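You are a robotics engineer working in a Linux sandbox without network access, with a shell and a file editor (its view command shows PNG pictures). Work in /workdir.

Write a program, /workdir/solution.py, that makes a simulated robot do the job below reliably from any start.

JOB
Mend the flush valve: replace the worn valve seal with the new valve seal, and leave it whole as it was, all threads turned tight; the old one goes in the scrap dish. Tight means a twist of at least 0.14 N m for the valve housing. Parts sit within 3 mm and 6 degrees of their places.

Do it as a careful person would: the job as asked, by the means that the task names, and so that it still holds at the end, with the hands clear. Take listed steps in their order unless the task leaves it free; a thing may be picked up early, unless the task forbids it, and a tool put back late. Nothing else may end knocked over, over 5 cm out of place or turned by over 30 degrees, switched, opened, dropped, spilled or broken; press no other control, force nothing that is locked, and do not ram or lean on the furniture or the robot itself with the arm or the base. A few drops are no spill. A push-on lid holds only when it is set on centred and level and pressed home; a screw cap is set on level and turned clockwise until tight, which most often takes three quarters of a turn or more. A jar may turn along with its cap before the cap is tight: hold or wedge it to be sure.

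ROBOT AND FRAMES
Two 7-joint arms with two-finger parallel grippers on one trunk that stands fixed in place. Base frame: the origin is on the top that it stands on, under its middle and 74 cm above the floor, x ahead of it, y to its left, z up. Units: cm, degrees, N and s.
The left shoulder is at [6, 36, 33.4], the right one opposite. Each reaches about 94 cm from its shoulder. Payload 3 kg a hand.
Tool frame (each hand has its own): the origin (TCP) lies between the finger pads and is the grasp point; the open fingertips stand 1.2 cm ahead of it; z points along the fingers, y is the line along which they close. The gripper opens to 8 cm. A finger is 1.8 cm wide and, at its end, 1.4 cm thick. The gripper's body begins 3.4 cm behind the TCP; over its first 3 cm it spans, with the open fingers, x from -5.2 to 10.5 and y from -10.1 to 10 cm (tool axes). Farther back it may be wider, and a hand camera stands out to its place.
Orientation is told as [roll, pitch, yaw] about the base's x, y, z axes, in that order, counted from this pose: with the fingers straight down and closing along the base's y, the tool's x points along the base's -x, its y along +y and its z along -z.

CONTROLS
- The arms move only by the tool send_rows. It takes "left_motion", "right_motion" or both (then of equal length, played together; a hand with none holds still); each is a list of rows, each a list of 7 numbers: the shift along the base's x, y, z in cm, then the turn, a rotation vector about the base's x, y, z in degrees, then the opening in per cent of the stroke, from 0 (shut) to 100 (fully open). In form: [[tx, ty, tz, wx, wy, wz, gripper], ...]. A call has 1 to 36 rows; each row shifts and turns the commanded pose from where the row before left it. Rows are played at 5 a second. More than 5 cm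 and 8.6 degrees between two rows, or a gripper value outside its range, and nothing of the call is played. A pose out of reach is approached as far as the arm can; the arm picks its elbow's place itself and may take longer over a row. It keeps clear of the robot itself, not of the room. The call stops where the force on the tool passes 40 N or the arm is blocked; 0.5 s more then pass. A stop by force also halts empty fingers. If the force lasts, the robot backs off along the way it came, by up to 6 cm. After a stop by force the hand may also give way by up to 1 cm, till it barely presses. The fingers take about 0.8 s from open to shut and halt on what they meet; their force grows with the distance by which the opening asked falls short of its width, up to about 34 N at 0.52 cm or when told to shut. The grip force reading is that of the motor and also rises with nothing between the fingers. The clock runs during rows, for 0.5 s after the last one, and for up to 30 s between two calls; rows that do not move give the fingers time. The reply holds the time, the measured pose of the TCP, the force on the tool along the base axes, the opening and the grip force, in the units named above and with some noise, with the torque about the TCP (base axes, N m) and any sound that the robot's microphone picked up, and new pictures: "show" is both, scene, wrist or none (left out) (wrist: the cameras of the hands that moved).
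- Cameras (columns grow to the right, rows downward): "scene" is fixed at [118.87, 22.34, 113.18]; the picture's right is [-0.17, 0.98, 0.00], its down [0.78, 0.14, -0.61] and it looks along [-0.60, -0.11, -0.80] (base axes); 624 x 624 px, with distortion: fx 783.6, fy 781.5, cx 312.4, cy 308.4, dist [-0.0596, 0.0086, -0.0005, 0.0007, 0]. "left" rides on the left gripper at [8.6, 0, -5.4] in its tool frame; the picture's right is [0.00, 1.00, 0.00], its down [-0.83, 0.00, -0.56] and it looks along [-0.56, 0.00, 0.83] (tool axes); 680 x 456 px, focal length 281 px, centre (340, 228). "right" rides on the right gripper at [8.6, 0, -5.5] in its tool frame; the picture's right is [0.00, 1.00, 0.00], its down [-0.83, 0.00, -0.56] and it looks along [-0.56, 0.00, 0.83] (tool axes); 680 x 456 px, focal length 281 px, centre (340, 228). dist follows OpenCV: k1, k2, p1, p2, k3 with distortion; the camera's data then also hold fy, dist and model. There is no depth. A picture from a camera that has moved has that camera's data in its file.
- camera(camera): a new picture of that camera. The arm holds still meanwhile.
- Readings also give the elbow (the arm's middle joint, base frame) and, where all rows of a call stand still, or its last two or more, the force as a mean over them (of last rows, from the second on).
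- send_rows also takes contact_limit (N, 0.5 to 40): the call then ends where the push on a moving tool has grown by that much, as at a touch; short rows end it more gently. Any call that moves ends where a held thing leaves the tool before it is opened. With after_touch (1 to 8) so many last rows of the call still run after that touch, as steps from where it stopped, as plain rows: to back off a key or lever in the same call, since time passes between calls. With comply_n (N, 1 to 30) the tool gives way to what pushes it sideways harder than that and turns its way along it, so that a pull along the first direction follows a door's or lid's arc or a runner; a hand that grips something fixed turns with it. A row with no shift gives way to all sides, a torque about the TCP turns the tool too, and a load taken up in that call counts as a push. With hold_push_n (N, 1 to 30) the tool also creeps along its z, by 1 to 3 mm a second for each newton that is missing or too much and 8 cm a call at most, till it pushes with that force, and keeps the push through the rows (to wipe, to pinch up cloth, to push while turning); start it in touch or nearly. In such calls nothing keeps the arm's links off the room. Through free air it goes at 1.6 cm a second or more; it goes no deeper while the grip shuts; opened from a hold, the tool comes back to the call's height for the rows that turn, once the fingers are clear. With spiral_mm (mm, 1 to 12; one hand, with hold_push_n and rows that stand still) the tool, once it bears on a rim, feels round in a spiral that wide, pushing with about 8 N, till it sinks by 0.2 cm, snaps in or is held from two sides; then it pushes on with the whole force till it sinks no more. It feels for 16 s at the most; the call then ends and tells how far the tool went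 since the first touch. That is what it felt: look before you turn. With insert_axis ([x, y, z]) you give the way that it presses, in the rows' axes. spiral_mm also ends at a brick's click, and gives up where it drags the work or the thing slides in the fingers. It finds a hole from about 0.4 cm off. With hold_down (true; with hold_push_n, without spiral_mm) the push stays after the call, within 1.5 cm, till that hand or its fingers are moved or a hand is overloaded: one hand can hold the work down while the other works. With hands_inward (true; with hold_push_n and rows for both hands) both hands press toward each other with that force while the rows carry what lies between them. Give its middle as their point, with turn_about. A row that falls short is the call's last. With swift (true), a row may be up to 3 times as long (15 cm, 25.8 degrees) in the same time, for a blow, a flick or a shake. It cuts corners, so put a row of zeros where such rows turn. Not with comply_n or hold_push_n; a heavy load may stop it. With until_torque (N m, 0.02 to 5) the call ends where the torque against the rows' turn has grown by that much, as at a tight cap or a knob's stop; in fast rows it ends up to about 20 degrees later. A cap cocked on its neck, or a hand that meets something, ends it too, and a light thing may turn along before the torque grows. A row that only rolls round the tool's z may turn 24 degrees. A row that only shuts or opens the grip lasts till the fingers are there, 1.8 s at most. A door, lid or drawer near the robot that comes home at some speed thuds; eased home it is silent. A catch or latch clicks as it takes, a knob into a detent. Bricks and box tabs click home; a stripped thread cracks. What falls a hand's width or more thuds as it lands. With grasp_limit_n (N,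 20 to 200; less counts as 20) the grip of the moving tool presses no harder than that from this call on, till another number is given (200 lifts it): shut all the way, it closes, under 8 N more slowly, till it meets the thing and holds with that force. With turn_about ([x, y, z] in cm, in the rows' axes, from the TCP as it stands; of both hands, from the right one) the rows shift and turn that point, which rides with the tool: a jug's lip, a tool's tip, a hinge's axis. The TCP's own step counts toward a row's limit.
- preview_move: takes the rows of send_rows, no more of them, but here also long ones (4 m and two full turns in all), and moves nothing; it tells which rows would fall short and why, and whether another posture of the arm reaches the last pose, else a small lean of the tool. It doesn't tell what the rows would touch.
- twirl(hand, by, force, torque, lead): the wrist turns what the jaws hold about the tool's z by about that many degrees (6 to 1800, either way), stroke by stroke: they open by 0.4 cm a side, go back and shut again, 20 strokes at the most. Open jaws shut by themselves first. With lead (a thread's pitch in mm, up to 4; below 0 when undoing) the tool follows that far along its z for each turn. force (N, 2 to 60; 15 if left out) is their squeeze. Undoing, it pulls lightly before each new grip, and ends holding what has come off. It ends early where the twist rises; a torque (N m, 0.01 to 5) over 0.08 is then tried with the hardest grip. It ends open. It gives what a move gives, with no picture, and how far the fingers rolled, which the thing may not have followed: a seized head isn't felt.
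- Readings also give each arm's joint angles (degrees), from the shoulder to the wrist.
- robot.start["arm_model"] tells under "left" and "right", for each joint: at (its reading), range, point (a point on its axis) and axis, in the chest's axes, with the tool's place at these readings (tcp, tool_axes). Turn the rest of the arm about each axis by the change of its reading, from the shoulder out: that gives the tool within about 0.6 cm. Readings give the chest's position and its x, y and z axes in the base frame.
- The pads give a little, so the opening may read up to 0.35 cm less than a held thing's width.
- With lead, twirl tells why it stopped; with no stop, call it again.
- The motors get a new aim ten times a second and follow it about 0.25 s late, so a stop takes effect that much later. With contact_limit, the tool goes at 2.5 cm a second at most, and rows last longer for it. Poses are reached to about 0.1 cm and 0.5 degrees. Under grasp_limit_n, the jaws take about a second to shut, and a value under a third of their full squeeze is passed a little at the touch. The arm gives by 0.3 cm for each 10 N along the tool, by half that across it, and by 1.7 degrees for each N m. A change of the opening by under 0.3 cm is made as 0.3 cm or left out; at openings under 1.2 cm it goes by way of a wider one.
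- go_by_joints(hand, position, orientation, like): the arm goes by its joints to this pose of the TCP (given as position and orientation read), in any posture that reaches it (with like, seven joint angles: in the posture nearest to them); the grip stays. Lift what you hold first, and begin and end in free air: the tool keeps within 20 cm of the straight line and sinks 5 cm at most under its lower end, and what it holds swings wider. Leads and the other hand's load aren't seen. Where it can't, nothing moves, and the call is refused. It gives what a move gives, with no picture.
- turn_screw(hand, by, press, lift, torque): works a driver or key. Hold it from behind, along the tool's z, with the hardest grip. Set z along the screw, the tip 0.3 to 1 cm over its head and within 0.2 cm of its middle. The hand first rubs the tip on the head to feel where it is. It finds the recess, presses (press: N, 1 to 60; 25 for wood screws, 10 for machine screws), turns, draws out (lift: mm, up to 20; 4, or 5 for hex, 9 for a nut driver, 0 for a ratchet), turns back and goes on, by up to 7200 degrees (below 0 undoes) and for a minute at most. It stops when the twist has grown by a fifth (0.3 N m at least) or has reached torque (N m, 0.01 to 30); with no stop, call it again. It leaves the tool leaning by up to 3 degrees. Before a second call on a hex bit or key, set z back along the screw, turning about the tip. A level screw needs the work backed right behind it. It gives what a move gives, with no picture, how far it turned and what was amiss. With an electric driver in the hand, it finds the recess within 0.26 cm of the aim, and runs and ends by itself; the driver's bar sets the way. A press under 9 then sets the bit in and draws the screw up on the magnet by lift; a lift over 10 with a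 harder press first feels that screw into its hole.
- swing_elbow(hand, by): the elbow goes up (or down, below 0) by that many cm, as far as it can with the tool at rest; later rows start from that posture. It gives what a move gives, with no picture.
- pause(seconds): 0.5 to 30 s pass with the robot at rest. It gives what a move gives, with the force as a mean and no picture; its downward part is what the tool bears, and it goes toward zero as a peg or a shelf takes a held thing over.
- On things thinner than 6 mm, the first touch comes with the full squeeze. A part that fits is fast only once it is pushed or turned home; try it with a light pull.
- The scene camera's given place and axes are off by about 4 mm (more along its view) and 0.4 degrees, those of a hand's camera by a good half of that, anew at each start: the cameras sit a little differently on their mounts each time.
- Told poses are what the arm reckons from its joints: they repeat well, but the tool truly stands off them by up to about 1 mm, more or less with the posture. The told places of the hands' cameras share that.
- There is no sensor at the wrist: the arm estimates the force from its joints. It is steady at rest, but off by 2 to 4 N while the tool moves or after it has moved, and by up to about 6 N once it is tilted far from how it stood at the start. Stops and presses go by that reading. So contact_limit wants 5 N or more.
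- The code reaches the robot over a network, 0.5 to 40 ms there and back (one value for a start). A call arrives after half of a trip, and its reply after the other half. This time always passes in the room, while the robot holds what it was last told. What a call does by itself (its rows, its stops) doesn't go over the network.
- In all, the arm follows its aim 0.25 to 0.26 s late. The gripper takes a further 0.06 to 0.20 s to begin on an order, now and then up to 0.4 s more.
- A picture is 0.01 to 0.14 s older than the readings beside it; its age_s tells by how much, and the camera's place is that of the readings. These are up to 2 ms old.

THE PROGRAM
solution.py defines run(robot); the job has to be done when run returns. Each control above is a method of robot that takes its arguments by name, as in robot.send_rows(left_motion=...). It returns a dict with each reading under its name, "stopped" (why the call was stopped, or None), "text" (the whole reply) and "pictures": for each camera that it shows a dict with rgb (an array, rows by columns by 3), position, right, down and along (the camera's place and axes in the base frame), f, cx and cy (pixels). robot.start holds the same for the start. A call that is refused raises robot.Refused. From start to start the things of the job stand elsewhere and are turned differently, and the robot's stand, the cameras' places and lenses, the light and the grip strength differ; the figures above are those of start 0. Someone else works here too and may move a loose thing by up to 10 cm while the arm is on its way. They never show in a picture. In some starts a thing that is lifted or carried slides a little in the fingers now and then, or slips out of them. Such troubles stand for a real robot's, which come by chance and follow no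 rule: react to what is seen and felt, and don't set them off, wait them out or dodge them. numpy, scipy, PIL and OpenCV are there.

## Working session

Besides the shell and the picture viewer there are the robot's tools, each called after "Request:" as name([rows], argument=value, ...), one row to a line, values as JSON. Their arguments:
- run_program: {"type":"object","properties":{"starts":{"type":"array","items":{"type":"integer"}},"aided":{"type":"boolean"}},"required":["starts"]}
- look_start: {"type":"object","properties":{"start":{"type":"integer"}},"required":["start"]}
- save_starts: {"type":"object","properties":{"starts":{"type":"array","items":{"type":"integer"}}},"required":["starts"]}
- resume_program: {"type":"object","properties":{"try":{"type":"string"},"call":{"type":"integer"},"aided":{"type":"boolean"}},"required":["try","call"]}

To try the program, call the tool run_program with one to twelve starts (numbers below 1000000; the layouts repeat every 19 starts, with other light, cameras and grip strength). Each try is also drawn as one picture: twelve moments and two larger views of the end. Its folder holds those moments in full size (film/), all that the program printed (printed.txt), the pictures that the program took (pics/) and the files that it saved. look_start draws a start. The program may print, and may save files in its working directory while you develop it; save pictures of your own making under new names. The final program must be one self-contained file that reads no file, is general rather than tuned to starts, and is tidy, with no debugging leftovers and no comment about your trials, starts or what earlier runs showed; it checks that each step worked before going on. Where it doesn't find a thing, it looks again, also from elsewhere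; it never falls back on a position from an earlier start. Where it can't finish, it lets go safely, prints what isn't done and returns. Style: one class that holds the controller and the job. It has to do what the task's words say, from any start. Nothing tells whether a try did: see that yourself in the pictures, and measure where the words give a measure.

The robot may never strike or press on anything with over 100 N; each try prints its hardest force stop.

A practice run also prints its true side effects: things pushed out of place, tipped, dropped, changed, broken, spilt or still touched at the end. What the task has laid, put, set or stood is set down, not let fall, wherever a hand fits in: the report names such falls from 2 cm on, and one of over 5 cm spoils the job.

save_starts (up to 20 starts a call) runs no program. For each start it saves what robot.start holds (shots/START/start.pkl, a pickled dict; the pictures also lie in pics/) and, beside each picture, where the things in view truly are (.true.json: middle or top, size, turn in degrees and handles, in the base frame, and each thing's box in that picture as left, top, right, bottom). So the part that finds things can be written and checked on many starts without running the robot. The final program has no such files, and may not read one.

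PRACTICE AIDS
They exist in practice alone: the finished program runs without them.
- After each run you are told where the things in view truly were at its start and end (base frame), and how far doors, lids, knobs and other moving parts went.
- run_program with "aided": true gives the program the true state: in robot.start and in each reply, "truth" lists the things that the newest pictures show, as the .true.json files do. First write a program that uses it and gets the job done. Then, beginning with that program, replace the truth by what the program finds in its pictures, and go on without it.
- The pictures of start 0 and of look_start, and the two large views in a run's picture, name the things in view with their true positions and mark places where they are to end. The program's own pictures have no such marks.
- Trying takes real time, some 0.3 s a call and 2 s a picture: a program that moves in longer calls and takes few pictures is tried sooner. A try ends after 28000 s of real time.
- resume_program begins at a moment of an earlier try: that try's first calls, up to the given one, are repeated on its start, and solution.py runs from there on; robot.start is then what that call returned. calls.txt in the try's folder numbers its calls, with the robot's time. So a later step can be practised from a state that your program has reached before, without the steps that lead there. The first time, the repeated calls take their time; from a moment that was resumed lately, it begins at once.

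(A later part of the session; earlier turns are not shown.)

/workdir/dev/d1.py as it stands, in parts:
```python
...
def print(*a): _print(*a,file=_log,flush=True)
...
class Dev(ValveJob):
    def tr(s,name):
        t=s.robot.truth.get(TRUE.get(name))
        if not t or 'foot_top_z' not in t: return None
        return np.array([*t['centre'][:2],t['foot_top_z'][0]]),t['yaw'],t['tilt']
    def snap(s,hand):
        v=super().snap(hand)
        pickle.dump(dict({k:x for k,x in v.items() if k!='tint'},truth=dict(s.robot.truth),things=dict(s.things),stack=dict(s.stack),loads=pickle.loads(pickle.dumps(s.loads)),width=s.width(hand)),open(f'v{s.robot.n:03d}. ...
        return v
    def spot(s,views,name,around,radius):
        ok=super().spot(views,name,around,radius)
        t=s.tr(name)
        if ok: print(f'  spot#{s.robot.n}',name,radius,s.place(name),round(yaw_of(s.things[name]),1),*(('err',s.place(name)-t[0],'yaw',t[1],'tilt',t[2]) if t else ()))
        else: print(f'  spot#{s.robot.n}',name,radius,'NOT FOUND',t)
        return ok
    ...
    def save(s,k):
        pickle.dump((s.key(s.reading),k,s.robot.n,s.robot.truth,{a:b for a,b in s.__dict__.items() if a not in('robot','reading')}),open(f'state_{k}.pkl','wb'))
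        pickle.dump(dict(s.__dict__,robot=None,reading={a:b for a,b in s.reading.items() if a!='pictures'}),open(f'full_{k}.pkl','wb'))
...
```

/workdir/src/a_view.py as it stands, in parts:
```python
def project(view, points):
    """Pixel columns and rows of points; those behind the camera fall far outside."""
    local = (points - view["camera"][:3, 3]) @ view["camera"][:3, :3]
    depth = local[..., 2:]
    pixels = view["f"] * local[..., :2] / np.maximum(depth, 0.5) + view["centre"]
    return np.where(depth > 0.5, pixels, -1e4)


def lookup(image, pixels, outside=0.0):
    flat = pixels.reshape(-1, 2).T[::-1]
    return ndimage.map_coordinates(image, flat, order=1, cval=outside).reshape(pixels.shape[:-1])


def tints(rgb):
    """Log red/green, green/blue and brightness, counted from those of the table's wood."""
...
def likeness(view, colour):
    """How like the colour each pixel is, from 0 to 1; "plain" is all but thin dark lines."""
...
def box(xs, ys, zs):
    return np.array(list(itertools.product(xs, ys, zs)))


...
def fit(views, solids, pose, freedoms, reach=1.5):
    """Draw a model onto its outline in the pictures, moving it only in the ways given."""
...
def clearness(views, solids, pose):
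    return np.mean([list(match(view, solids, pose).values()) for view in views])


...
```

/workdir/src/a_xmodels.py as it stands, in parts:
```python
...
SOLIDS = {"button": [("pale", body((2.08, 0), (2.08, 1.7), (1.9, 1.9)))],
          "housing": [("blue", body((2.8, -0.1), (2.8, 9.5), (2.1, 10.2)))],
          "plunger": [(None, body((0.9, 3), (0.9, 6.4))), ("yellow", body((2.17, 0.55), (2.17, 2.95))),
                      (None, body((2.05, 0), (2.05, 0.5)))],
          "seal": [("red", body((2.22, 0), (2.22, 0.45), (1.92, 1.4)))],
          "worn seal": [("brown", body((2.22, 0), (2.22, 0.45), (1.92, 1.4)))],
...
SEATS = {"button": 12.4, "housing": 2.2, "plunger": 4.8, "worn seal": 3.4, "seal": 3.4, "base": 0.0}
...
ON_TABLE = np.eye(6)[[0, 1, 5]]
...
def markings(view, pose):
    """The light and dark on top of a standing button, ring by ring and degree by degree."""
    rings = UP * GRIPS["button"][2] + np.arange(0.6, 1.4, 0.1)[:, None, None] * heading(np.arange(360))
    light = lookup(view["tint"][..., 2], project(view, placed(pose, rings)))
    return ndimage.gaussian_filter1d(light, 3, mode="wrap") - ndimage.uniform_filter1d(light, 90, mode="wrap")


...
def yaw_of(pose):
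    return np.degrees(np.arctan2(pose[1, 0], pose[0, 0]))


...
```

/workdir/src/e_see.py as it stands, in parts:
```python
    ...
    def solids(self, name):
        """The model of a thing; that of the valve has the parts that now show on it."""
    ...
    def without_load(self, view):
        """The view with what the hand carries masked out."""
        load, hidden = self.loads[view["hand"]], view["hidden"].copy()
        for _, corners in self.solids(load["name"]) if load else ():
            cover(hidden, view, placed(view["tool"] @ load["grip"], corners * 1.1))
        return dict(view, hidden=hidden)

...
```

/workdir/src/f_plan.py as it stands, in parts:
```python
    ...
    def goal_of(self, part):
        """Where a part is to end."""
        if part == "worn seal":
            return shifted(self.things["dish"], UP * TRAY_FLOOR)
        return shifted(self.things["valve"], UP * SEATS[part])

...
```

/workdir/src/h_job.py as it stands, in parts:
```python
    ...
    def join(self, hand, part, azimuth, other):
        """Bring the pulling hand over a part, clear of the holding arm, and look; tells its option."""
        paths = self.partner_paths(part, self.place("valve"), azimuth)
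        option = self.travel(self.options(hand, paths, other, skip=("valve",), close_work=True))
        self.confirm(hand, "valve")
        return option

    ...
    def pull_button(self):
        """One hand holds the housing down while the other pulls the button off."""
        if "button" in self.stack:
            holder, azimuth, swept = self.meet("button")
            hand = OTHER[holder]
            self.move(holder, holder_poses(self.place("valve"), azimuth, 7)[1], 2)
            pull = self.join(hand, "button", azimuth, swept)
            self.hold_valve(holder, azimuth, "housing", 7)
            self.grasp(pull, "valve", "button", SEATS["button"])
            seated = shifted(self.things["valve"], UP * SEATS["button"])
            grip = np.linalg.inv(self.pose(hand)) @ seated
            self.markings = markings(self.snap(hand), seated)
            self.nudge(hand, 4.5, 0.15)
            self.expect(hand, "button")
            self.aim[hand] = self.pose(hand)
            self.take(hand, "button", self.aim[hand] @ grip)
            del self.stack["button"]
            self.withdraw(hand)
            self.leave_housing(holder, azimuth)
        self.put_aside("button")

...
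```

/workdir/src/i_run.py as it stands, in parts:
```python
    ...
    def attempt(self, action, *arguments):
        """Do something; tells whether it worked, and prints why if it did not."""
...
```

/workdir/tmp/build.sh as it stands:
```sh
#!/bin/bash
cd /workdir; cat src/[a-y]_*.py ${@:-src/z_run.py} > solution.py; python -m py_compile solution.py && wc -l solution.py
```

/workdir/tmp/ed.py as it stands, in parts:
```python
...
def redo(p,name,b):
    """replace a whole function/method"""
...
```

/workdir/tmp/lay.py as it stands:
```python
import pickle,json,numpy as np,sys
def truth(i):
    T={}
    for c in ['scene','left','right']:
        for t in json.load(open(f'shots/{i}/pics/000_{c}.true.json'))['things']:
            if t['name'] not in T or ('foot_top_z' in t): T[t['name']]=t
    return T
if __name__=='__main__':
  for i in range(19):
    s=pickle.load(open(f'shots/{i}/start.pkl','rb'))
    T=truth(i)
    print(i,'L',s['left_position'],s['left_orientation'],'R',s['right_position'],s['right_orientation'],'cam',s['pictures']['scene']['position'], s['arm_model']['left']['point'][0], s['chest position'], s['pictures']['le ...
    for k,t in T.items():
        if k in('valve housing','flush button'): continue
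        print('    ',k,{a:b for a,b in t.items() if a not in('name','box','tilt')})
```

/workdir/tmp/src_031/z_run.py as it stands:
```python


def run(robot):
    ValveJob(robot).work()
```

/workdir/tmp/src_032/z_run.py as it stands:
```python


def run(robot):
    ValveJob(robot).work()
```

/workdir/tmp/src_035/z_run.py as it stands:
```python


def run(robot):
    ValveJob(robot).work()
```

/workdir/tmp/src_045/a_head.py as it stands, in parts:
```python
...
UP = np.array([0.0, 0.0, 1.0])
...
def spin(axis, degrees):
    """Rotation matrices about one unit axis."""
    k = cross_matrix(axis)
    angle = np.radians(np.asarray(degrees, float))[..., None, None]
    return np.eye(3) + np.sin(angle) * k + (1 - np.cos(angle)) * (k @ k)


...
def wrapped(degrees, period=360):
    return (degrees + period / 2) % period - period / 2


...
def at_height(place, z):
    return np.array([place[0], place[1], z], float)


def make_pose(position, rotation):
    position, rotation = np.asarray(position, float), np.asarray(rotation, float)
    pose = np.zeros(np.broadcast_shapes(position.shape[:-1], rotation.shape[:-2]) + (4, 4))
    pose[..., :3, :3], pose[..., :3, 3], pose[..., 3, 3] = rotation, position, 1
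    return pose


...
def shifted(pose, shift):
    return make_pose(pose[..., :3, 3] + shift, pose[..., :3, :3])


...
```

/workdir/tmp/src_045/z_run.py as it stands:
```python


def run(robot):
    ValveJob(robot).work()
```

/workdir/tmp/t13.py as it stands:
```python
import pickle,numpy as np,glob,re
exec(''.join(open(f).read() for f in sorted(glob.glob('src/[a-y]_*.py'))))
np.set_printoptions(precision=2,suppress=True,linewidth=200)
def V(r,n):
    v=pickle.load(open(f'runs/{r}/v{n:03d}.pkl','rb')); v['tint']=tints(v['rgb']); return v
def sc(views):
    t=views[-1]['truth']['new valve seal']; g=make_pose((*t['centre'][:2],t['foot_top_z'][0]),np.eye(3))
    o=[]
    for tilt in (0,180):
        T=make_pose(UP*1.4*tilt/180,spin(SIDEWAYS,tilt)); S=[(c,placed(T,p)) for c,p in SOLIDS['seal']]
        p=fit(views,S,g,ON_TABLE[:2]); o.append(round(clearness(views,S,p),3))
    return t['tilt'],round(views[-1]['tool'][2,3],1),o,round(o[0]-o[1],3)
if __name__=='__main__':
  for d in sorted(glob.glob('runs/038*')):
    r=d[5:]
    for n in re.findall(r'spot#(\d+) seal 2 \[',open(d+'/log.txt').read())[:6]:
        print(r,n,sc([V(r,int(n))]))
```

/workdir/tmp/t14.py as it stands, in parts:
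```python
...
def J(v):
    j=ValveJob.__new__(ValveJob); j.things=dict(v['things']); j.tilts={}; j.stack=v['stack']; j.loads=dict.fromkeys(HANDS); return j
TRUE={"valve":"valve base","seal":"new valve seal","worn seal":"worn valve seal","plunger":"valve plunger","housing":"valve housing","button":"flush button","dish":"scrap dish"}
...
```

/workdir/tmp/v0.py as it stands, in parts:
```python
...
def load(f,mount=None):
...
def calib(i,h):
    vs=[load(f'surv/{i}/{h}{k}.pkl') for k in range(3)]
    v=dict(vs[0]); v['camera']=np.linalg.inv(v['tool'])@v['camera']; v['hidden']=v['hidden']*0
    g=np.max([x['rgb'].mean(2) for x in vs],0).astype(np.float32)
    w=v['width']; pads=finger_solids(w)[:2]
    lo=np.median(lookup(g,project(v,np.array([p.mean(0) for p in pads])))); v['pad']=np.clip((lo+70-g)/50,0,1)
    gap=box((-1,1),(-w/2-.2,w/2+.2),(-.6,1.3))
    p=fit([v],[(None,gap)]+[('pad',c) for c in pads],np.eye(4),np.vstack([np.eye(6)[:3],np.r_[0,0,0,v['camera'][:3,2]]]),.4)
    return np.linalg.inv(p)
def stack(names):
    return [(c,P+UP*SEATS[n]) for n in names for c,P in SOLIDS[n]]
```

```bash
cd /workdir && cp -r src tmp/src_046 && python3 - <<'E'
import sys; sys.path.insert(0,'tmp'); from ed import *
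redo('a_view','search','''
def search(views, solids, guess, radius):
    """The pose in which a model on the table best shows within a radius of a guess, and how well."""
    offsets = np.arange(-radius, radius + 0.1, 0.8)
    grid = guess[:3, 3] + box(offsets, offsets, (0,))
    shares = np.zeros((len(views), len(grid)))
    coloured = [(colour, corners) for colour, corners in solids if colour]
    for (share, view), (colour, corners) in itertools.product(zip(shares, views), coloured):
        middle = (corners.min(0) + corners.max(0)) / 2
        inner = middle + (corners[::7] - middle) * (0.5, 0.5, 0.7)
        image = likeness(view, colour) * (view["hidden"] == 0)
        share += lookup(image, project(view, grid[:, None] + inner)).mean(1) / len(coloured)
    scores = np.sort(shares, 0)[-2:].mean(0).reshape(len(offsets), -1)
    scores = ndimage.gaussian_filter(scores, 1.2) - 0.8 * ndimage.gaussian_filter(scores, 8)
    peaks = np.flatnonzero((scores == ndimage.maximum_filter(scores, 5)) & (scores > 0.5 * scores.max()))
    angular = any(np.ptp(np.hypot(*corners[:36, :2].T)) > 0.1 for _, corners in solids)
    freedoms, middle = ON_TABLE[:2 + angular], at_height(middle, 0)
    turns = spin(UP, np.arange(8 if np.linalg.norm(middle) > 0.5 else 1 + 3 * angular) * 45)
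    seeds = [(views[-2:], guess)]
    for peak in peaks[np.argsort(-scores.ravel()[peaks])][:5]:
        best = [views[i] for i in np.argsort(-shares[:, peak])[:2]]
        seeds += [(best, make_pose(grid[peak] + middle - turn @ middle, turn)) for turn in turns]
    fits = [(best, fit(best, solids, pose, freedoms)) for best, pose in seeds]
    best, pose = max(fits, key=lambda found: clearness(found[0], solids, found[1]))
    pose = fit(best, solids, pose, freedoms, 0.7)
    return pose, clearness(best, solids, pose)
''')
E
python3 tmp/t14.py | cut -c1-200 | sed 's/np.float32//g'; cat tmp/v0.py | head -40
```

```text
044_start54 234 housing {0: (0.51), 90: (0.84), 180: (0.44)} {'housing': 90} 0.84 [55.76 41.06  2.8 ] yaw -78 | true [55.9, 41.2, 2.9] -168.0 90 t 0.3
044_start54 234 housing {0: (0.51), 90: (0.81), 180: (0.44)} {'housing': 90} 0.82 [55.71 41.3   2.8 ] yaw 102 | true [55.9, 41.2, 2.9] -168.0 90 t 0.2
044_start54 237 housing {0: (0.18), 90: (0.42), 180: (0.09)} {} 0.0 [61.9 36.2  5.1] yaw 0 | true [55.9, 41.2, 2.9] -168.0 90 t 0.2
044_start54 237 housing {0: (0.13), 90: (0.54), 180: (0.14)} {'housing': 90} 0.8 [55.86 41.12  2.8 ] yaw -79 | true [55.9, 41.2, 2.9] -168.0 90 t 0.2
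045_start44 259 housing {0: (0.51), 90: (0.95), 180: (0.49)} {'housing': 90} 0.95 [ 36.44 -18.91   2.8 ] yaw 82 | true [36.4, -18.2, 2.9] 172.0 90 t 0.2
045_start44 259 housing {0: (0.54), 90: (0.95), 180: (0.52)} {'housing': 90} 0.95 [ 36.44 -18.91   2.8 ] yaw 82 | true [36.4, -18.2, 2.9] 172.0 90 t 0.2
044_start54 278 button {0: (0.48), 90: (0.95)} {'button': 90} 0.95 [55.46  0.41  2.08] yaw 74 | true [55.5, 0.3, 2.1] -4.0 86 t 0.3
044_start54 278 button {0: (0.48), 90: (0.95)} {'button': 90} 0.95 [55.46  0.41  2.08] yaw 74 | true [55.5, 0.3, 2.1] -4.0 86 t 0.1
044_start54 281 button {0: (0.46), 90: (0.62)} {'button': 90} 0.62 [55.6   0.51  2.08] yaw 75 | true [55.5, 0.3, 2.1] -4.0 86 t 0.3
044_start54 281 button {0: (0.46), 90: (0.62)} {'button': 90} 0.62 [55.6   0.51  2.08] yaw 75 | true [55.5, 0.3, 2.1] -4.0 86 t 0.1
045_start44 312 button {0: (0.95), 90: (0.53)} {} 0.95 [58.6   6.72  0.95] yaw 53 | true [58.6, 6.8, 1.0] 109.0 0 t 0.2
045_start44 312 button {0: (0.95), 90: (0.57)} {} 0.95 [58.6   6.72  0.95] yaw 52 | true [58.6, 6.8, 1.0] 109.0 0 t 0.1
045_start44 315 button {0: (0.79), 90: (0.63)} {} 0.79 [58.65  6.82  0.95] yaw 102 | true [58.6, 6.8, 1.0] 109.0 0 t 0.2
045_start44 315 button {0: (0.79), 90: (0.64)} {} 0.79 [58.65  6.82  0.95] yaw 102 | true [58.6, 6.8, 1.0] 109.0 0 t 0.1
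044_start54 256 plunger {0: (0.86), 90: (0.24)} {} 0.86 [62.77 -6.51  3.2 ] yaw 0 | true [62.8, -6.6, 3.2] 34.0 0 t 0.5
044_start54 256 plunger {0: (0.86), 90: (0.21)} {} 0.86 [62.77 -6.51  3.2 ] yaw 0 | true [62.8, -6.6, 3.2] 34.0 0 t 0.2
044_start54 259 plunger {0: (0.84), 90: (0.17)} {} 0.84 [62.84 -6.65  3.2 ] yaw 0 | true [62.8, -6.6, 3.2] 34.0 0 t 0.5
044_start54 259 plunger {0: (0.84), 90: (0.37)} {} 0.84 [62.84 -6.65  3.2 ] yaw 0 | true [62.8, -6.6, 3.2] 34.0 0 t 0.1
044_start54 302 seal {0: (0.95), 180: (0.95)} {} 0.95 [ 40.14 -35.71   1.1 ] yaw 0 | true [40.1, -35.6, 1.1] 67.0 0 t 0.1
044_start54 302 seal {0: (0.95), 180: (0.95)} {} 0.95 [ 40.14 -35.71   1.1 ] yaw 0 | true [40.1, -35.6, 1.1] 67.0 0 t 0.1
044_start54 305 seal {0: (0.94), 180: (0.94)} {} 0.95 [ 40.03 -35.65   1.1 ] yaw 0 | true [40.1, -35.6, 1.1] 67.0 0 t 0.1
044_start54 305 seal {0: (0.94), 180: (0.94)} {} 0.95 [ 40.03 -35.65   1.1 ] yaw 0 | true [40.1, -35.6, 1.1] 67.0 0 t 0.1
038_start41 321 seal {0: (0.81), 180: (0.92)} {'seal': 180} 0.92 [ 40.15 -17.38   0.7 ] yaw 0 | true [40.2, -17.4, 0.7] 55.0 180 t 0.1
038_start41 321 seal {0: (0.81), 180: (0.92)} {'seal': 180} 0.92 [ 40.15 -17.38   0.7 ] yaw 0 | true [40.2, -17.4, 0.7] 55.0 180 t 0.0
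038_start41 324 seal {0: (0.66), 180: (0.89)} {'seal': 180} 0.89 [ 40.16 -17.42   0.7 ] yaw 0 | true [40.2, -17.4, 0.7] 55.0 180 t 0.1
038_start41 324 seal {0: (0.66), 180: (0.89)} {'seal': 180} 0.89 [ 40.16 -17.42   0.7 ] yaw 0 | true [40.2, -17.4, 0.7] 55.0 180 t 0.1
044_start54 218 housing {0: (0.6), 90: (0.21), 180: (0.47)} {} 0.6 [63.05 14.85  5.1 ] yaw 0 | true [63.1, 14.8, 5.1] 142.0 0 t 0.1
044_start54 218 housing {0: (0.6), 90: (0.23), 180: (0.47)} {} 0.6 [63.05 14.85  5.1 ] yaw 0 | true [63.1, 14.8, 5.1] 142.0 0 t 0.1
044_start54 221 housing {0: (0.59), 90: (0.32), 180: (0.3)} {} 0.59 [62.99 14.95  5.1 ] yaw 0 | true [63.1, 14.8, 5.1] 142.0 0 t 0.1
044_start54 221 housing {0: (0.59), 90: (0.32), 180: (0.3)} {} 0.59 [62.99 14.95  5.1 ] yaw 0 | true [63.1, 14.8, 5.1] 142.0 0 t 0.1
import pickle,glob,sys,time
sys.path[:0]=['tmp']
from lay import truth
exec(''.join(open(f).read() for f in sorted(glob.glob('src/a_*.py'))))
np.set_printoptions(precision=2,suppress=True,linewidth=200)
def toolpose(st,h):
    return make_pose(st[h+'_position'],Rotation.from_euler('xyz',st[h+'_orientation'],degrees=True).as_matrix()@FINGERS_DOWN)
def load(f,mount=None):
    p=pickle.load(open(f,'rb'))
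    R=np.array([p['right'],p['down'],p['along']]).T
    v=dict(camera=make_pose(p['position'],R),f=p['f'],centre=np.array([p['cx'],p['cy']]),rgb=p['rgb'],tint=tints(p['rgb']),p=p)
    st=p['state']; h=min(HANDS,key=lambda h:np.linalg.norm(placed(toolpose(st,h),np.array([8.6,0,-5.4]))-p['position']))
    v['hand']=h; v['tool']=toolpose(st,h); v['width']=st[h+'_gripper_width']
    if mount is not None: v['camera']=v['tool']@mount[h]@np.linalg.inv(v['tool'])@v['camera']
    v['hidden']=np.zeros(p['rgb'].shape[:2],np.uint8)
    for c in finger_solids(v['width']): cover(v['hidden'],v,placed(v['tool'],c))
    v['hidden']=cv2.dilate(v['hidden'],np.ones((5,5),np.uint8))
    return v
def tpos(T,n): 
    t=T[n]; return np.array((t.get('centre') or t.get('top'))[:2]+[0.])
def draw(v,solids,pose,im=None,z=1):
    if im is None: im=cv2.resize(v['rgb'][:,:,::-1],None,fx=z,fy=z,interpolation=cv2.INTER_CUBIC)
    for c,P,N in outlines(v,solids,pose):
        for u in project(v,placed(pose,P)): cv2.circle(im,tuple(np.round((u+.5)*z-.5).astype(int)),1,(0,255,0),-1)
    return im

def calib(i,h):
    vs=[load(f'surv/{i}/{h}{k}.pkl') for k in range(3)]
    v=dict(vs[0]); v['camera']=np.linalg.inv(v['tool'])@v['camera']; v['hidden']=v['hidden']*0
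    g=np.max([x['rgb'].mean(2) for x in vs],0).astype(np.float32)
    w=v['width']; pads=finger_solids(w)[:2]
    lo=np.median(lookup(g,project(v,np.array([p.mean(0) for p in pads])))); v['pad']=np.clip((lo+70-g)/50,0,1)
    gap=box((-1,1),(-w/2-.2,w/2+.2),(-.6,1.3))
    p=fit([v],[(None,gap)]+[('pad',c) for c in pads],np.eye(4),np.vstack([np.eye(6)[:3],np.r_[0,0,0,v['camera'][:3,2]]]),.4)
    return np.linalg.inv(p)
def stack(names):
    return [(c,P+UP*SEATS[n]) for n in names for c,P in SOLIDS[n]]
```

```bash
cd /workdir && python3 - <<'E'
import sys; sys.path.insert(0,'tmp'); from ed import *
rep('a_view','''    turns = spin(UP, np.arange(8 if np.linalg.norm(middle) > 0.5 else 1 + 3 * angular) * 45)
''','''    turns = spin(UP, np.arange(8 if np.linalg.norm(middle) > 0.3 else 1 + 3 * angular) * 45)
    turns = make_pose(middle - turns @ middle, turns)
''')
rep('a_view','''        seeds += [(best, make_pose(grid[peak] + middle - turn @ middle, turn)) for turn in turns]
    fits = [(best, fit(best, solids, pose, freedoms)) for best, pose in seeds]
    best, pose = max(fits, key=lambda found: clearness(found[0], solids, found[1]))
''','''        seeds += [(best, shifted(turn, grid[peak])) for turn in turns]
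    for _ in range(1 + 2 * (len(turns) == 8)):  # the ends of a thing on its side are hard to tell apart
        fits = [(best, fit(best, solids, pose, freedoms)) for best, pose in seeds]
        best, pose = max(fits, key=lambda found: clearness(found[0], solids, found[1]))
        seeds = [(best, pose @ turn) for turn in turns]
''')
E
python3 tmp/t14.py | cut -c1-200 | sed 's/np.float32//g' | head -14
cat > tmp/t16.py <<'E'
# regression: old vs new search over all recorded spots
exec(open('tmp/t14.py').read().split("if __name__=='__main__':\n  for r,n")[0])
import sys
old={}; exec(''.join(open(f).read() for f in sorted(glob.glob('tmp/src_045/a_*.py'))),old)
bad=0;N=0
for d in sorted(glob.glob('runs/038*')):
    r=d[5:]
    for n,name,rad,rest in re.findall(r'spot#(\d+) ([a-z ]+) (\d+) (.*)',open(d+'/log.txt').read()):
        if int(rad)>14: continue
        v=V(r,int(n)); j=J(v); j.loads=v['loads']
        if name not in j.things: continue
        v=j.without_load(v); S=j.solids(name); g=make_pose(at_height(j.things[name][:3,3],0),j.things[name][:3,:3])
        for radius in ((2,14) if N%4==0 else (int(rad),)):
            a,sa=old['search']([v],S,g,radius); b,sb=search([v],S,g,radius)
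            if np.linalg.norm((a-b)[:3,3])>0.1 or abs(sa-sb)>0.05 or abs(wrapped(yaw_of(a)-yaw_of(b),180))>1.5 and name=='valve': print(r,n,name,radius,a[:2,3],round(sa,2),b[:2,3],round(sb,2),v['truth'][TRUE[name]].get('centre')); bad+=1
        N+=1
print(N,bad)
E
time python3 tmp/t16.py
```

```text
044_start54 234 housing {0: (0.51), 90: (0.84), 180: (0.44)} {'housing': 90} 0.84 [55.76 41.06  2.8 ] yaw -78 | true [55.9, 41.2, 2.9] -168.0 90 t 0.5
044_start54 234 housing {0: (0.51), 90: (0.84), 180: (0.44)} {'housing': 90} 0.84 [55.76 41.06  2.8 ] yaw -78 | true [55.9, 41.2, 2.9] -168.0 90 t 0.4
044_start54 237 housing {0: (0.18), 90: (0.8), 180: (0.09)} {'housing': 90} 0.8 [55.86 41.12  2.8 ] yaw -79 | true [55.9, 41.2, 2.9] -168.0 90 t 0.4
044_start54 237 housing {0: (0.13), 90: (0.8), 180: (0.14)} {'housing': 90} 0.8 [55.86 41.12  2.8 ] yaw -79 | true [55.9, 41.2, 2.9] -168.0 90 t 0.3
045_start44 259 housing {0: (0.51), 90: (0.95), 180: (0.49)} {'housing': 90} 0.95 [ 36.44 -18.91   2.8 ] yaw 82 | true [36.4, -18.2, 2.9] 172.0 90 t 0.4
045_start44 259 housing {0: (0.54), 90: (0.95), 180: (0.52)} {'housing': 90} 0.95 [ 36.44 -18.91   2.8 ] yaw 82 | true [36.4, -18.2, 2.9] 172.0 90 t 0.3
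044_start54 278 button {0: (0.48), 90: (0.95)} {'button': 90} 0.95 [55.46  0.41  2.08] yaw 74 | true [55.5, 0.3, 2.1] -4.0 86 t 0.3
044_start54 278 button {0: (0.48), 90: (0.95)} {'button': 90} 0.95 [55.46  0.41  2.08] yaw 74 | true [55.5, 0.3, 2.1] -4.0 86 t 0.1
044_start54 281 button {0: (0.46), 90: (0.62)} {'button': 90} 0.62 [55.6   0.51  2.08] yaw 75 | true [55.5, 0.3, 2.1] -4.0 86 t 0.2
044_start54 281 button {0: (0.46), 90: (0.62)} {'button': 90} 0.62 [55.6   0.51  2.08] yaw 75 | true [55.5, 0.3, 2.1] -4.0 86 t 0.1
045_start44 312 button {0: (0.95), 90: (0.53)} {} 0.95 [58.6   6.72  0.95] yaw 53 | true [58.6, 6.8, 1.0] 109.0 0 t 0.2
045_start44 312 button {0: (0.95), 90: (0.57)} {} 0.95 [58.6   6.72  0.95] yaw 52 | true [58.6, 6.8, 1.0] 109.0 0 t 0.1
045_start44 315 button {0: (0.79), 90: (0.63)} {} 0.79 [58.65  6.82  0.95] yaw 102 | true [58.6, 6.8, 1.0] 109.0 0 t 0.2
045_start44 315 button {0: (0.79), 90: (0.64)} {} 0.79 [58.65  6.82  0.95] yaw 102 | true [58.6, 6.8, 1.0] 109.0 0 t 0.1
655 0
real	2m1.071s
user	1m55.299s
sys	0m1.655s
```

```bash
cd /workdir && cat > tmp/t17.py <<'E'
exec(open('tmp/t14.py').read().split("if __name__=='__main__':\n  for r,n")[0])
ims=[]
for d in sorted(glob.glob('runs/038*')):
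    r=d[5:]; log=open(d+'/log.txt').read()
    L=re.findall(r'learn#(\d+) button',log); S=re.findall(r'spot#(\d+) button 2 \[',log)
    if len(L)<2: continue
    v=V(r,int(L[0])); ref=markings(v,v['tool']@v['loads'][v['hand']]['grip']); row=[ref]
    for n in S:
        w=V(r,int(n)); j=J(w); j.spot([w],'button',w['things']['button'][:3,3],2)
        seen=markings(w,j.things['button']); ag=np.array([(np.roll(ref,t,1)*seen).sum() for t in range(360)])/(ref**2).sum()
        k=ag.argmax(); print(r,n,'z',round(w['tool'][2,3],1),'turn',wrapped(k),'ratio',ag.max().round(2),'opp',ag[(k+180+np.arange(-20,20))%360].max().round(2),'energy',round(float((ref**2).mean()**.5),3),round(float((seen**2).mean()**.5),3))
    row.append(seen); ims.append(np.hstack(row))
cv2.imwrite('tmp/o.png',cv2.resize(np.clip(128+np.vstack([np.pad(i,((1,1),(0,0))) for i in ims])*200,0,255).astype(np.uint8),None,fx=2,fy=4,interpolation=cv2.INTER_NEAREST))
E
python3 tmp/t17.py
```

```text
038_start24 86 z 13.4 turn -1.0 ratio 0.8 opp 0.51 energy 0.177 0.16
038_start24 490 z 13.5 turn -1.0 ratio 0.81 opp 0.52 energy 0.177 0.164
038_start24 493 z 4.9 turn -1.0 ratio 0.91 opp 0.58 energy 0.177 0.186
038_start37 65 z 13.4 turn -1.0 ratio 0.75 opp 0.43 energy 0.179 0.151
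038_start37 444 z 13.4 turn -1.0 ratio 0.73 opp 0.42 energy 0.179 0.148
038_start37 447 z 4.9 turn 0.0 ratio 0.79 opp 0.44 energy 0.179 0.163
038_start38 47 z 13.5 turn 1.0 ratio 0.68 opp 0.46 energy 0.159 0.15
038_start38 437 z 13.5 turn 0.0 ratio 0.7 opp 0.38 energy 0.159 0.135
038_start38 440 z 4.9 turn 0.0 ratio 0.87 opp 0.45 energy 0.159 0.162
038_start39 47 z 13.4 turn 1.0 ratio 0.74 opp 0.59 energy 0.174 0.158
038_start39 472 z 13.4 turn 0.0 ratio 0.81 opp 0.61 energy 0.174 0.161
038_start39 475 z 4.9 turn 0.0 ratio 0.85 opp 0.66 energy 0.174 0.177
038_start41 47 z 13.5 turn -4.0 ratio 0.93 opp 0.61 energy 0.159 0.16
038_start41 513 z 13.5 turn -4.0 ratio 0.9 opp 0.6 energy 0.159 0.155
038_start41 516 z 4.8 turn -4.0 ratio 0.93 opp 0.65 energy 0.159 0.17
038_start44 48 z 13.5 turn 1.0 ratio 0.81 opp 0.45 energy 0.181 0.166
038_start44 420 z 13.5 turn 1.0 ratio 0.81 opp 0.45 energy 0.181 0.165
038_start44 423 z 4.9 turn 1.0 ratio 0.89 opp 0.49 energy 0.181 0.186
038_start45 47 z 13.4 turn -1.0 ratio 0.66 opp 0.46 energy 0.176 0.159
038_start45 436 z 13.3 turn -2.0 ratio 0.54 opp 0.49 energy 0.176 0.156
038_start45 439 z 5.0 turn -180.0 ratio 0.54 opp 0.5 energy 0.176 0.173
038_start48 48 z 13.5 turn 0.0 ratio 0.83 opp 0.49 energy 0.163 0.157
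038_start48 414 z 13.4 turn -1.0 ratio 0.78 opp 0.55 energy 0.163 0.16
038_start48 417 z 4.9 turn 0.0 ratio 0.86 opp 0.53 energy 0.163 0.163
038_start54 47 z 13.4 turn 1.0 ratio 0.74 opp 0.4 energy 0.164 0.142
038_start54 455 z 13.5 turn 1.0 ratio 0.6 opp 0.46 energy 0.164 0.137
038_start54 461 z 13.4 turn -2.0 ratio 0.68 opp 0.45 energy 0.164 0.144
038_start54 464 z 4.9 turn -2.0 ratio 0.67 opp 0.54 energy 0.164 0.157
038_start55 47 z 13.3 turn 1.0 ratio 0.71 opp 0.43 energy 0.191 0.159
038_start55 417 z 13.3 turn 1.0 ratio 0.7 opp 0.45 energy 0.191 0.158
038_start55 420 z 4.9 turn 1.0 ratio 0.74 opp 0.46 energy 0.191 0.168
```

View /workdir/tmp/o.png

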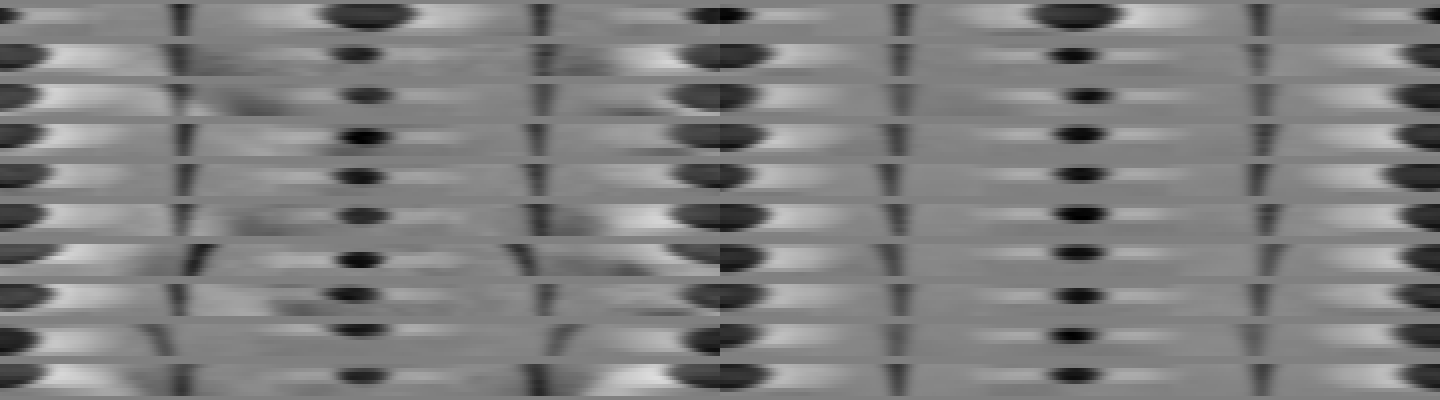

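```bash
cd /workdir && python3 - <<'E'
import sys; sys.path.insert(0,'tmp'); from ed import *
rep('h_job','''            seated = shifted(self.things["valve"], UP * SEATS["button"])
            grip = np.linalg.inv(self.pose(hand)) @ seated
            self.markings = markings(self.snap(hand), seated)
''','''            grip = np.linalg.inv(self.pose(hand)) @ self.goal_of("button")
''')
rep('h_job','''            del self.stack["button"]
''','''            del self.stack["button"]
            self.markings = markings(self.snap(hand), self.pose(hand) @ self.loads[hand]["grip"])
''')
E
cat > dev/x1.py <<'E'
def ref_markings(j,run):
    import re
    n=int(re.findall(r'spot#(\d+) button 2 \[',open(f'/workdir/runs/{run}/log.txt').read())[-1])
    v=pickle.load(open(f'/workdir/runs/{run}/v{n:03d}.pkl','rb')); v['tint']=tints(v['rgb'])
    j.markings=markings(v,search([v],SOLIDS['button'],v['things']['button'],1)[0])
def main(j):
    ref_markings(j,'038_start54')
    j.lost=[('left','housing'),('right','button')]
    for k in range(3):
        try:
            if j.attempt(j.recover): break
        except Exception: print(traceback.format_exc()); break
        finally: print('AFTER',j.tilts,j.lost,*[(n,j.things.get(n,np.eye(4))[:3,3],j.tr(n)) for n in ('housing','button')])
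    j.robot.camera(camera='scene'); j.save(6)
E
tmp/build.sh dev/d1.py dev/x1.py
```

```text
1927 solution.py
```

Request:
resume_program(try="044_start54", call=305, aided=true)

```text
start 54: the program ran to its end; ended at 652 s after 105 calls; force stops 0; side effects: none; picture: runs/046_start54/film.png
truly, at the start (base frame, cm): valve base middle [49.8, -15.3, 6.9], turned 46.0 degrees; new valve seal middle [39.6, -35.2, 1.1], turned 62.0 degrees; valve housing middle [49.8, -15.3, 7.3], turned 46.0 degrees; flush button middle [49.8, -15.3, 13.4], turned 46.0 degrees; scrap dish top [46.8, 24.8, 0.4], turned -105.0 degrees; spares tray middle [39.6, -35.2, 0.6], turned 62.0 degrees; scrap dish middle [46.8, 24.8, 1.1], turned 75.0 degrees
truly, at the end (base frame, cm): valve base middle [49.7, -15.3, 6.9], turned 49.0 degrees; new valve seal middle [40.6, -35.5, 1.1], turned 66.0 degrees; valve plunger middle [62.6, -6.5, 3.2], turned 34.0 degrees; valve float middle [62.6, -6.5, 1.8], turned 31.0 degrees; valve housing middle [64.4, 10.3, 5.1], turned 101.0 degrees; flush button middle [62.8, -30.0, 1.0], turned -12.0 degrees; worn valve seal middle [47.3, 25.6, 1.1], turned 19.0 degrees; scrap dish top [46.9, 24.8, 0.4], turned -105.0 degrees; spares tray middle [40.0, -35.7, 0.6], turned 62.0 degrees
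```

```bash
cd /workdir && cut -c1-260 runs/046_start54/log.txt | sed 's/, /,/g' | head -190
```

```text
resume (np.float64(0.739999999999997),'/workdir/runs/044_start54/state_20.pkl')
   .306 478s r 4  p[40.05,-35.65,19.0] o[0.1,-0.3,-44.9] f[1.2,-0.4,0.6] tz-0.04 w8.0 
   .307 482s r 15  p[24.95,-66.01,46.04] o[0.0,0.0,-60.0] f[-0.7,0.7,-0.1] tz0.16 w8.0 
   .309 486s l 16  p[55.89,41.1,34.0] o[0.2,34.0,-29.9] f[-0.6,-1.2,-1.0] tz0.07 w7.96 
  spot#311 housing 23 [55.51 39.55  0.  ] 0.0 err [-0.39 -1.65  1.2 ] yaw -168.0 tilt 90
  spot#311 housing 23 [56.12 39.19  0.  ] -78.3 err [ 0.22 -2.01  1.2 ] yaw -168.0 tilt 90
  spot#311 housing 23 NOT FOUND (array([55.9,41.2,-1.2]),-168.0,90)
  spot#311 housing 23 [56.12 39.19  0.  ] -78.3 err [ 0.22 -2.01  1.2 ] yaw -168.0 tilt 90
   .312 489s l 11  p[56.14,39.26,15.13] o[0.0,-0.1,-78.5] f[-0.1,-0.7,1.4] tz0.04 w7.96 
  spot#314 housing 2 [56.28 39.26  0.  ] -78.8 err [ 0.38 -1.94  1.2 ] yaw -168.0 tilt 90
   .315 490s l 2  p[56.14,39.26,15.14] o[0.0,-0.1,-78.5] f[0.0,-0.7,1.5] tz0.04 w7.96 
   .316 492s l 5  p[56.29,39.2,8.56] o[-0.1,-0.1,-78.6] f[0.2,-1.4,1.5] tz0.08 w7.96 
  spot#317 housing 3 NOT FOUND (array([55.9,41.2,-1.2]),-168.0,90)
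  spot#317 housing 3 [56.29 39.28  0.  ] -78.8 err [ 0.39 -1.92  1.2 ] yaw -168.0 tilt 90
  spot#317 housing 3 NOT FOUND (array([55.9,41.2,-1.2]),-168.0,90)
  spot#317 housing 3 [56.29 39.28  0.  ] -78.8 err [ 0.39 -1.92  1.2 ] yaw -168.0 tilt 90
   .318 494s l 8  p[56.26,39.24,19.04] o[0.0,-0.1,-78.5] f[1.1,-0.3,0.7] tz-0.05 w7.96 
   .319 498s l 18  p[24.94,65.99,46.0] o[-0.1,0.4,15.2] f[1.1,-2.2,1.8] tz-0.02 w7.96 
   .321 505s r 30  p[55.51,0.34,33.89] o[-0.3,33.9,-45.0] f[-1.1,1.1,-0.6] tz0.19 w8.0 
  spot#323 button 23 [49.33  3.41  0.  ] 0.0 err [-0.17 -0.09  0.  ] yaw 120.0 tilt 180
  spot#323 button 23 [48.75  3.97  0.  ] 140.0 err [-0.75  0.47  0.  ] yaw 120.0 tilt 180
  spot#323 button 23 [49.33  3.41  0.  ] 140.0 err [-0.17 -0.09  0.  ] yaw 120.0 tilt 180
   .324 512s r 30  p[25.03,-66.03,46.01] o[0.0,0.1,-59.9] f[0.7,1.2,0.0] tz0.07 w8.0 
   .326 519s l 28  p[49.32,3.35,13.48] o[0.0,-0.1,-100.2] f[-0.1,-0.7,0.6] tz0.12 w7.96 
  spot#328 button 2 [49.48  3.43  0.  ] 140.0 err [-0.02 -0.07  0.  ] yaw 120.0 tilt 180
   .329 520s l 2  p[49.42,3.42,13.48] o[0.0,-0.1,-100.1] f[0.0,-0.8,0.2] tz0.17 w6.26 
   .330 522s l 6  p[49.54,3.48,4.88] o[0.0,-0.1,-100.1] f[-0.4,-1.1,0.8] tz0.09 w6.26 
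  spot#331 button 3 [49.51  3.48  0.  ] 140.0 err [ 0.01 -0.02  0.  ] yaw 120.0 tilt 180
  spot#331 button 3 NOT FOUND (array([49.5, 3.5, 0. ]),120.0,180)
  spot#331 button 3 [49.51  3.48  0.  ] 140.0 err [ 0.01 -0.02  0.  ] yaw 120.0 tilt 180
   .332 524s l 11  p[49.48,3.52,19.02] o[0.0,-0.1,-100.1] f[0.1,0.3,0.8] tz0.06 w6.26 
   .333 532s l 36  p[56.34,39.35,15.12] o[0.0,0.0,101.3] f[-0.3,-1.0,1.8] tz0.04 w6.26 
   .334 533s l 1  p[56.34,39.33,15.12] o[0.0,0.0,101.3] f[-0.1,-0.9,1.8] tz0.04 w6.26 
  spot#336 housing 2 [56.29 39.3   0.  ] -78.8 err [ 0.39 -1.9   1.2 ] yaw -168.0 tilt 90
   .337 534s l 2  p[56.34,39.33,15.12] o[0.0,0.0,101.7] f[0.1,-1.2,1.8] tz0.08 w7.75 
   .338 536s l 5  p[56.28,39.21,8.58] o[0.1,0.0,101.3] f[-0.4,-0.8,1.1] tz0.19 w7.75 
  spot#339 housing 2 [56.28 39.23  0.  ] -79.0 err [ 0.38 -1.97  1.2 ] yaw -168.0 tilt 90
   .340 537s l 3  p[56.28,39.28,7.61] o[0.1,-0.1,101.3] f[0.1,-1.5,1.1] tz0.05 w7.75 
   .341 540s l 10 {'contact_limit': 8} p[56.32,39.2,3.72] o[0.1,0.0,101.3] f[0.1,-1.5,2.1] tz0.09 w7.75 
   .342 541s l 4 {'contact_limit': 7} p[56.28,39.18,3.11] o[0.1,0.0,101.3] f[0.2,-1.3,1.6] tz0.17 w7.75 
   .343 543s l 2  p[56.22,39.24,3.07] o[-0.4,0.2,101.0] f[0.4,-1.2,1.6] tz-0.03 w5.52 
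  learn#344 housing [56.21 39.22  0.  ] up [-0.  0.] err [ 0.41 -2.08  1.2 ] yaw -79 -168.0 tilt 90
   .345 544s l 7  p[56.25,39.29,15.08] o[-0.4,0.2,101.0] f[-0.3,-1.5,0.3] tz0.07 w5.52 
   .346 553s l 28  p[62.98,14.89,19.02] o[11.4,89.7,71.2] f[-2.6,1.8,-2.3] tz0.61 w5.52 
  check#348 housing [62.99 14.92 12.02] up [-0. -0.] err [0.19 0.22 0.32] yaw -120 100.0 tilt 1
   .349 555s l 6  p[62.99,14.95,10.04] o[140.2,90.0,-160.0] f[-3.3,1.3,-2.7] tz0.61 w5.52 
   .350 556s l 5 {'contact_limit': 8} p[63.04,15.04,7.98] o[152.1,90.0,-148.2] f[-2.5,1.7,-2.4] tz0.8 w5.52 
   .351 558s l 20 {'contact_limit': 5} p[63.07,15.07,7.27] o[162.9,90.0,-137.4] f[-2.7,2.8,-0.8] tz0.58 w5.52 stopped in row 7 (left hand): the force on the tool changed by as much as was asked; the commanded pose now lies on the row's line,as far along
   .352 560s l 2  p[63.07,15.07,7.26] o[162.1,90.0,-138.1] f[-2.7,2.3,-1.6] tz0.57 w7.13 
   .353 561s l 7  p[62.99,15.05,19.29] o[159.7,90.0,-140.6] f[-2.9,1.8,-2.1] tz0.67 w7.13 
  spot#354 housing 2 [62.88 14.73  0.  ] -120.3 err [ 0.08 -0.17  0.  ] yaw 100.0 tilt 0
   .355 564s l 11  p[62.95,14.73,33.97] o[-0.1,34.3,45.0] f[-1.5,0.2,-0.2] tz0.17 w7.13 
  spot#357 housing 23 [62.89 14.69  0.  ] -120.3 err [ 0.09 -0.21  0.  ] yaw 100.0 tilt 0
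  spot#357 housing 23 NOT FOUND (array([62.8,14.9, 0. ]),100.0,0)
  spot#357 housing 23 [62.79 14.59  0.  ] -120.3 err [-0.01 -0.31  0.  ] yaw 100.0 tilt 0
  spot#357 housing 23 [62.89 14.69  0.  ] -120.3 err [ 0.09 -0.21  0.  ] yaw 100.0 tilt 0
   .358 568s l 11  p[62.85,14.74,21.15] o[0.0,-0.2,-0.4] f[0.9,-1.3,1.3] tz0.16 w7.13 
  spot#360 housing 2 [62.74 14.83  0.  ] -120.3 err [-0.06 -0.07  0.  ] yaw 100.0 tilt 0
   .361 569s l 2  p[62.85,14.74,21.15] o[0.0,-0.2,-0.4] f[0.7,-1.4,1.2] tz0.15 w7.73 
   .362 570s l 5  p[62.72,14.78,13.18] o[0.0,-0.1,-0.3] f[0.5,-1.2,0.9] tz0.17 w7.73 
  spot#363 housing 3 [64.21 10.44  0.  ] -120.3 err [0.01 0.04 0.  ] yaw 101.0 tilt 2
  spot#363 housing 3 NOT FOUND (array([64.2,10.4, 0. ]),101.0,2)
  spot#363 housing 3 NOT FOUND (array([64.2,10.4, 0. ]),101.0,2)
  spot#363 housing 3 [64.21 10.44  0.  ] -120.3 err [0.01 0.04 0.  ] yaw 101.0 tilt 2
   .364 572s l 5  p[62.72,14.86,19.08] o[0.0,-0.1,-0.3] f[0.9,-0.6,0.3] tz-0.03 w7.73 
   .365 575s l 8  p[49.5,3.48,13.43] o[0.0,0.0,-26.7] f[0.6,-1.7,0.6] tz-0.07 w7.73 
  spot#367 button 2 [49.4   3.51  0.  ] 18.0 err [-0.1   0.01  0.  ] yaw 120.0 tilt 180
   .368 576s l 2  p[49.51,3.48,13.43] o[0.0,0.0,-26.7] f[0.7,-1.7,0.6] tz-0.07 w6.33 
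   .369 578s l 6  p[49.46,3.51,4.88] o[0.0,0.1,-27.3] f[-0.5,-1.7,1.4] tz0.12 w6.33 
  spot#370 button 2 [49.29  3.64  0.  ] 18.0 err [-0.21  0.14  0.  ] yaw 120.0 tilt 180
   .371 579s l 3  p[49.28,3.6,3.85] o[0.0,0.1,-27.2] f[-0.1,-0.3,1.6] tz0.12 w6.33 
   .372 581s l 6 {'contact_limit': 8} p[49.31,3.65,2.05] o[0.0,0.1,-26.7] f[0.8,-0.9,0.2] tz0.2 w6.33 
   .373 582s l 4 {'contact_limit': 7} p[49.19,3.65,1.46] o[-0.1,0.1,-26.8] f[0.3,-1.6,1.2] tz0.21 w6.33 
   .374 584s l 2  p[49.2,3.65,1.46] o[-0.1,0.1,-27.0] f[0.5,-1.2,1.0] tz0.38 w4.03 
  learn#375 button [49.11  3.72  0.  ] up [0. 0.] err [-0.29  0.22  0.  ] yaw 18 120.0 tilt 180
   .376 586s l 7  p[49.15,3.68,13.42] o[0.0,-0.1,-27.0] f[0.6,-1.3,0.4] tz-0.06 w4.03 
   .377 591s l 23  p[52.03,11.97,36.11] o[-89.8,45.4,-59.8] f[-4.0,1.2,-2.2] tz0.59 w4.03 
   .379 592s r 2  p[25.04,-66.02,45.99] o[0.0,0.2,-59.9] f[0.5,2.1,0.4] tz0.21 w6.3 
   .380 600s r 36  p[47.9,0.07,36.87] o[2.9,83.1,-168.0] f[0.0,2.0,2.2] tz0.07 w6.3 
   .381 603s r 10  p[43.28,7.11,36.14] o[-90.3,44.8,119.7] f[-1.1,1.8,-0.1] tz0.23 w6.3 
   .383 608s r 22 {'contact_limit': 8} p[51.04,11.51,36.13] o[-90.4,45.3,119.9] f[-1.1,1.2,1.8] tz0.31 w6.3 
   .384 610s r 2  p[51.16,11.34,36.0] o[-90.2,45.7,119.8] f[0.2,-2.3,0.9] tz0.17 w4.09 
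   .385 611s l 2  p[52.06,11.99,36.23] o[-89.7,45.0,-59.8] f[-3.5,1.0,-2.5] tz0.42 w5.7 
   .386 613s l 7  p[59.82,16.46,36.13] o[-89.7,45.0,-59.8] f[-2.9,0.8,-3.8] tz0.29 w5.7 
   .387 620s l 29  p[25.04,66.06,46.05] o[-0.3,0.1,15.0] f[0.2,-0.7,0.8] tz0.03 w5.7 
   .389 630s r 34  p[62.98,-30.03,13.49] o[-0.3,0.0,45.4] f[1.7,2.0,1.7] tz0.13 w4.09 
  check#391 button [ 62.99 -30.04  12.04] up [-0.  0.] err [-0.01  0.06  0.14] yaw -90 -12.0 tilt 0
   .392 631s r 6  p[63.03,-29.97,4.44] o[0.2,0.1,45.4] f[0.0,1.4,-1.1] tz0.22 w4.09 
   .393 633s r 5 {'contact_limit': 8} p[62.98,-30.03,2.44] o[-0.2,0.1,45.3] f[0.5,1.7,0.0] tz0.35 w4.09 
   .394 635s r 20 {'contact_limit': 5} p[63.03,-30.0,1.49] o[-0.2,0.1,45.3] f[0.1,1.3,2.1] tz0.13 w4.09 stopped in row 9 (right hand): the force on the tool changed by as much as was asked; the commanded pose now lies on the row's line,as far along as t
   .395 636s r 3  p[62.97,-30.02,1.61] o[-0.2,0.1,45.3] f[1.1,1.4,1.5] tz0.08 w4.09 
   .396 637s r 3  p[62.96,-30.03,1.75] o[-0.2,0.1,45.3] f[0.8,1.3,1.1] tz0.05 w4.09 
   .397 638s r 2  p[62.96,-30.03,1.75] o[-0.2,0.1,45.3] f[0.9,1.3,1.1] tz0.05 w5.7 
   .398 640s r 7  p[62.95,-30.02,13.77] o[-0.2,0.1,45.3] f[-0.9,1.1,-1.1] tz0.11 w5.7 
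  spot#399 button 2 [ 62.82 -29.96   0.  ] -89.7 err [0.02 0.04 0.  ] yaw -12.0 tilt 0
   .400 644s r 13  p[62.83,-29.93,34.0] o[0.3,33.8,105.2] f[1.2,0.9,0.0] tz-0.33 w5.7 
  spot#402 button 23 [ 62.84 -29.99   0.  ] -89.7 err [0.04 0.01 0.  ] yaw -12.0 tilt 0
  spot#402 button 23 [ 62.79 -29.41   0.  ] 95.3 err [-0.01  0.59  0.  ] yaw -12.0 tilt 0
  spot#402 button 23 [ 62.84 -29.99   0.  ] 95.3 err [0.04 0.01 0.  ] yaw -12.0 tilt 0
   .403 647s r 10  p[62.84,-30.02,13.39] o[-0.2,0.0,64.9] f[0.0,0.6,-0.9] tz0.2 w5.7 
  spot#405 button 2 [ 62.81 -29.92   0.  ] 95.3 err [0.01 0.08 0.  ] yaw -12.0 tilt 0
   .406 648s r 2  p[62.85,-30.01,13.39] o[-0.2,0.0,64.9] f[-0.1,0.6,-1.0] tz0.2 w6.3 
   .407 650s r 6  p[62.82,-29.88,4.93] o[0.0,0.1,65.4] f[1.4,2.0,1.3] tz0.26 w6.3 
  spot#408 button 3 [ 62.82 -29.93   0.  ] 95.3 err [0.02 0.07 0.  ] yaw -12.0 tilt 0
  spot#408 button 3 NOT FOUND (array([ 62.8,-30. ,  0. ]),-12.0,0)
  spot#408 button 3 [ 62.82 -29.93   0.  ] 95.3 err [0.02 0.07 0.  ] yaw -12.0 tilt 0
   .409 652s r 11  p[62.82,-29.94,19.01] o[0.0,0.1,65.4] f[0.7,1.6,-1.1] tz0.05 w6.3 
AFTER {} [] ('housing',array([64.21,10.44, 0.  ]),(array([64.4,10.3, 0. ]),101.0,0)) ('button',array([ 62.82,-29.93,  0.  ]),(array([ 62.8,-30. ,  0. ]),-12.0,0))
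```

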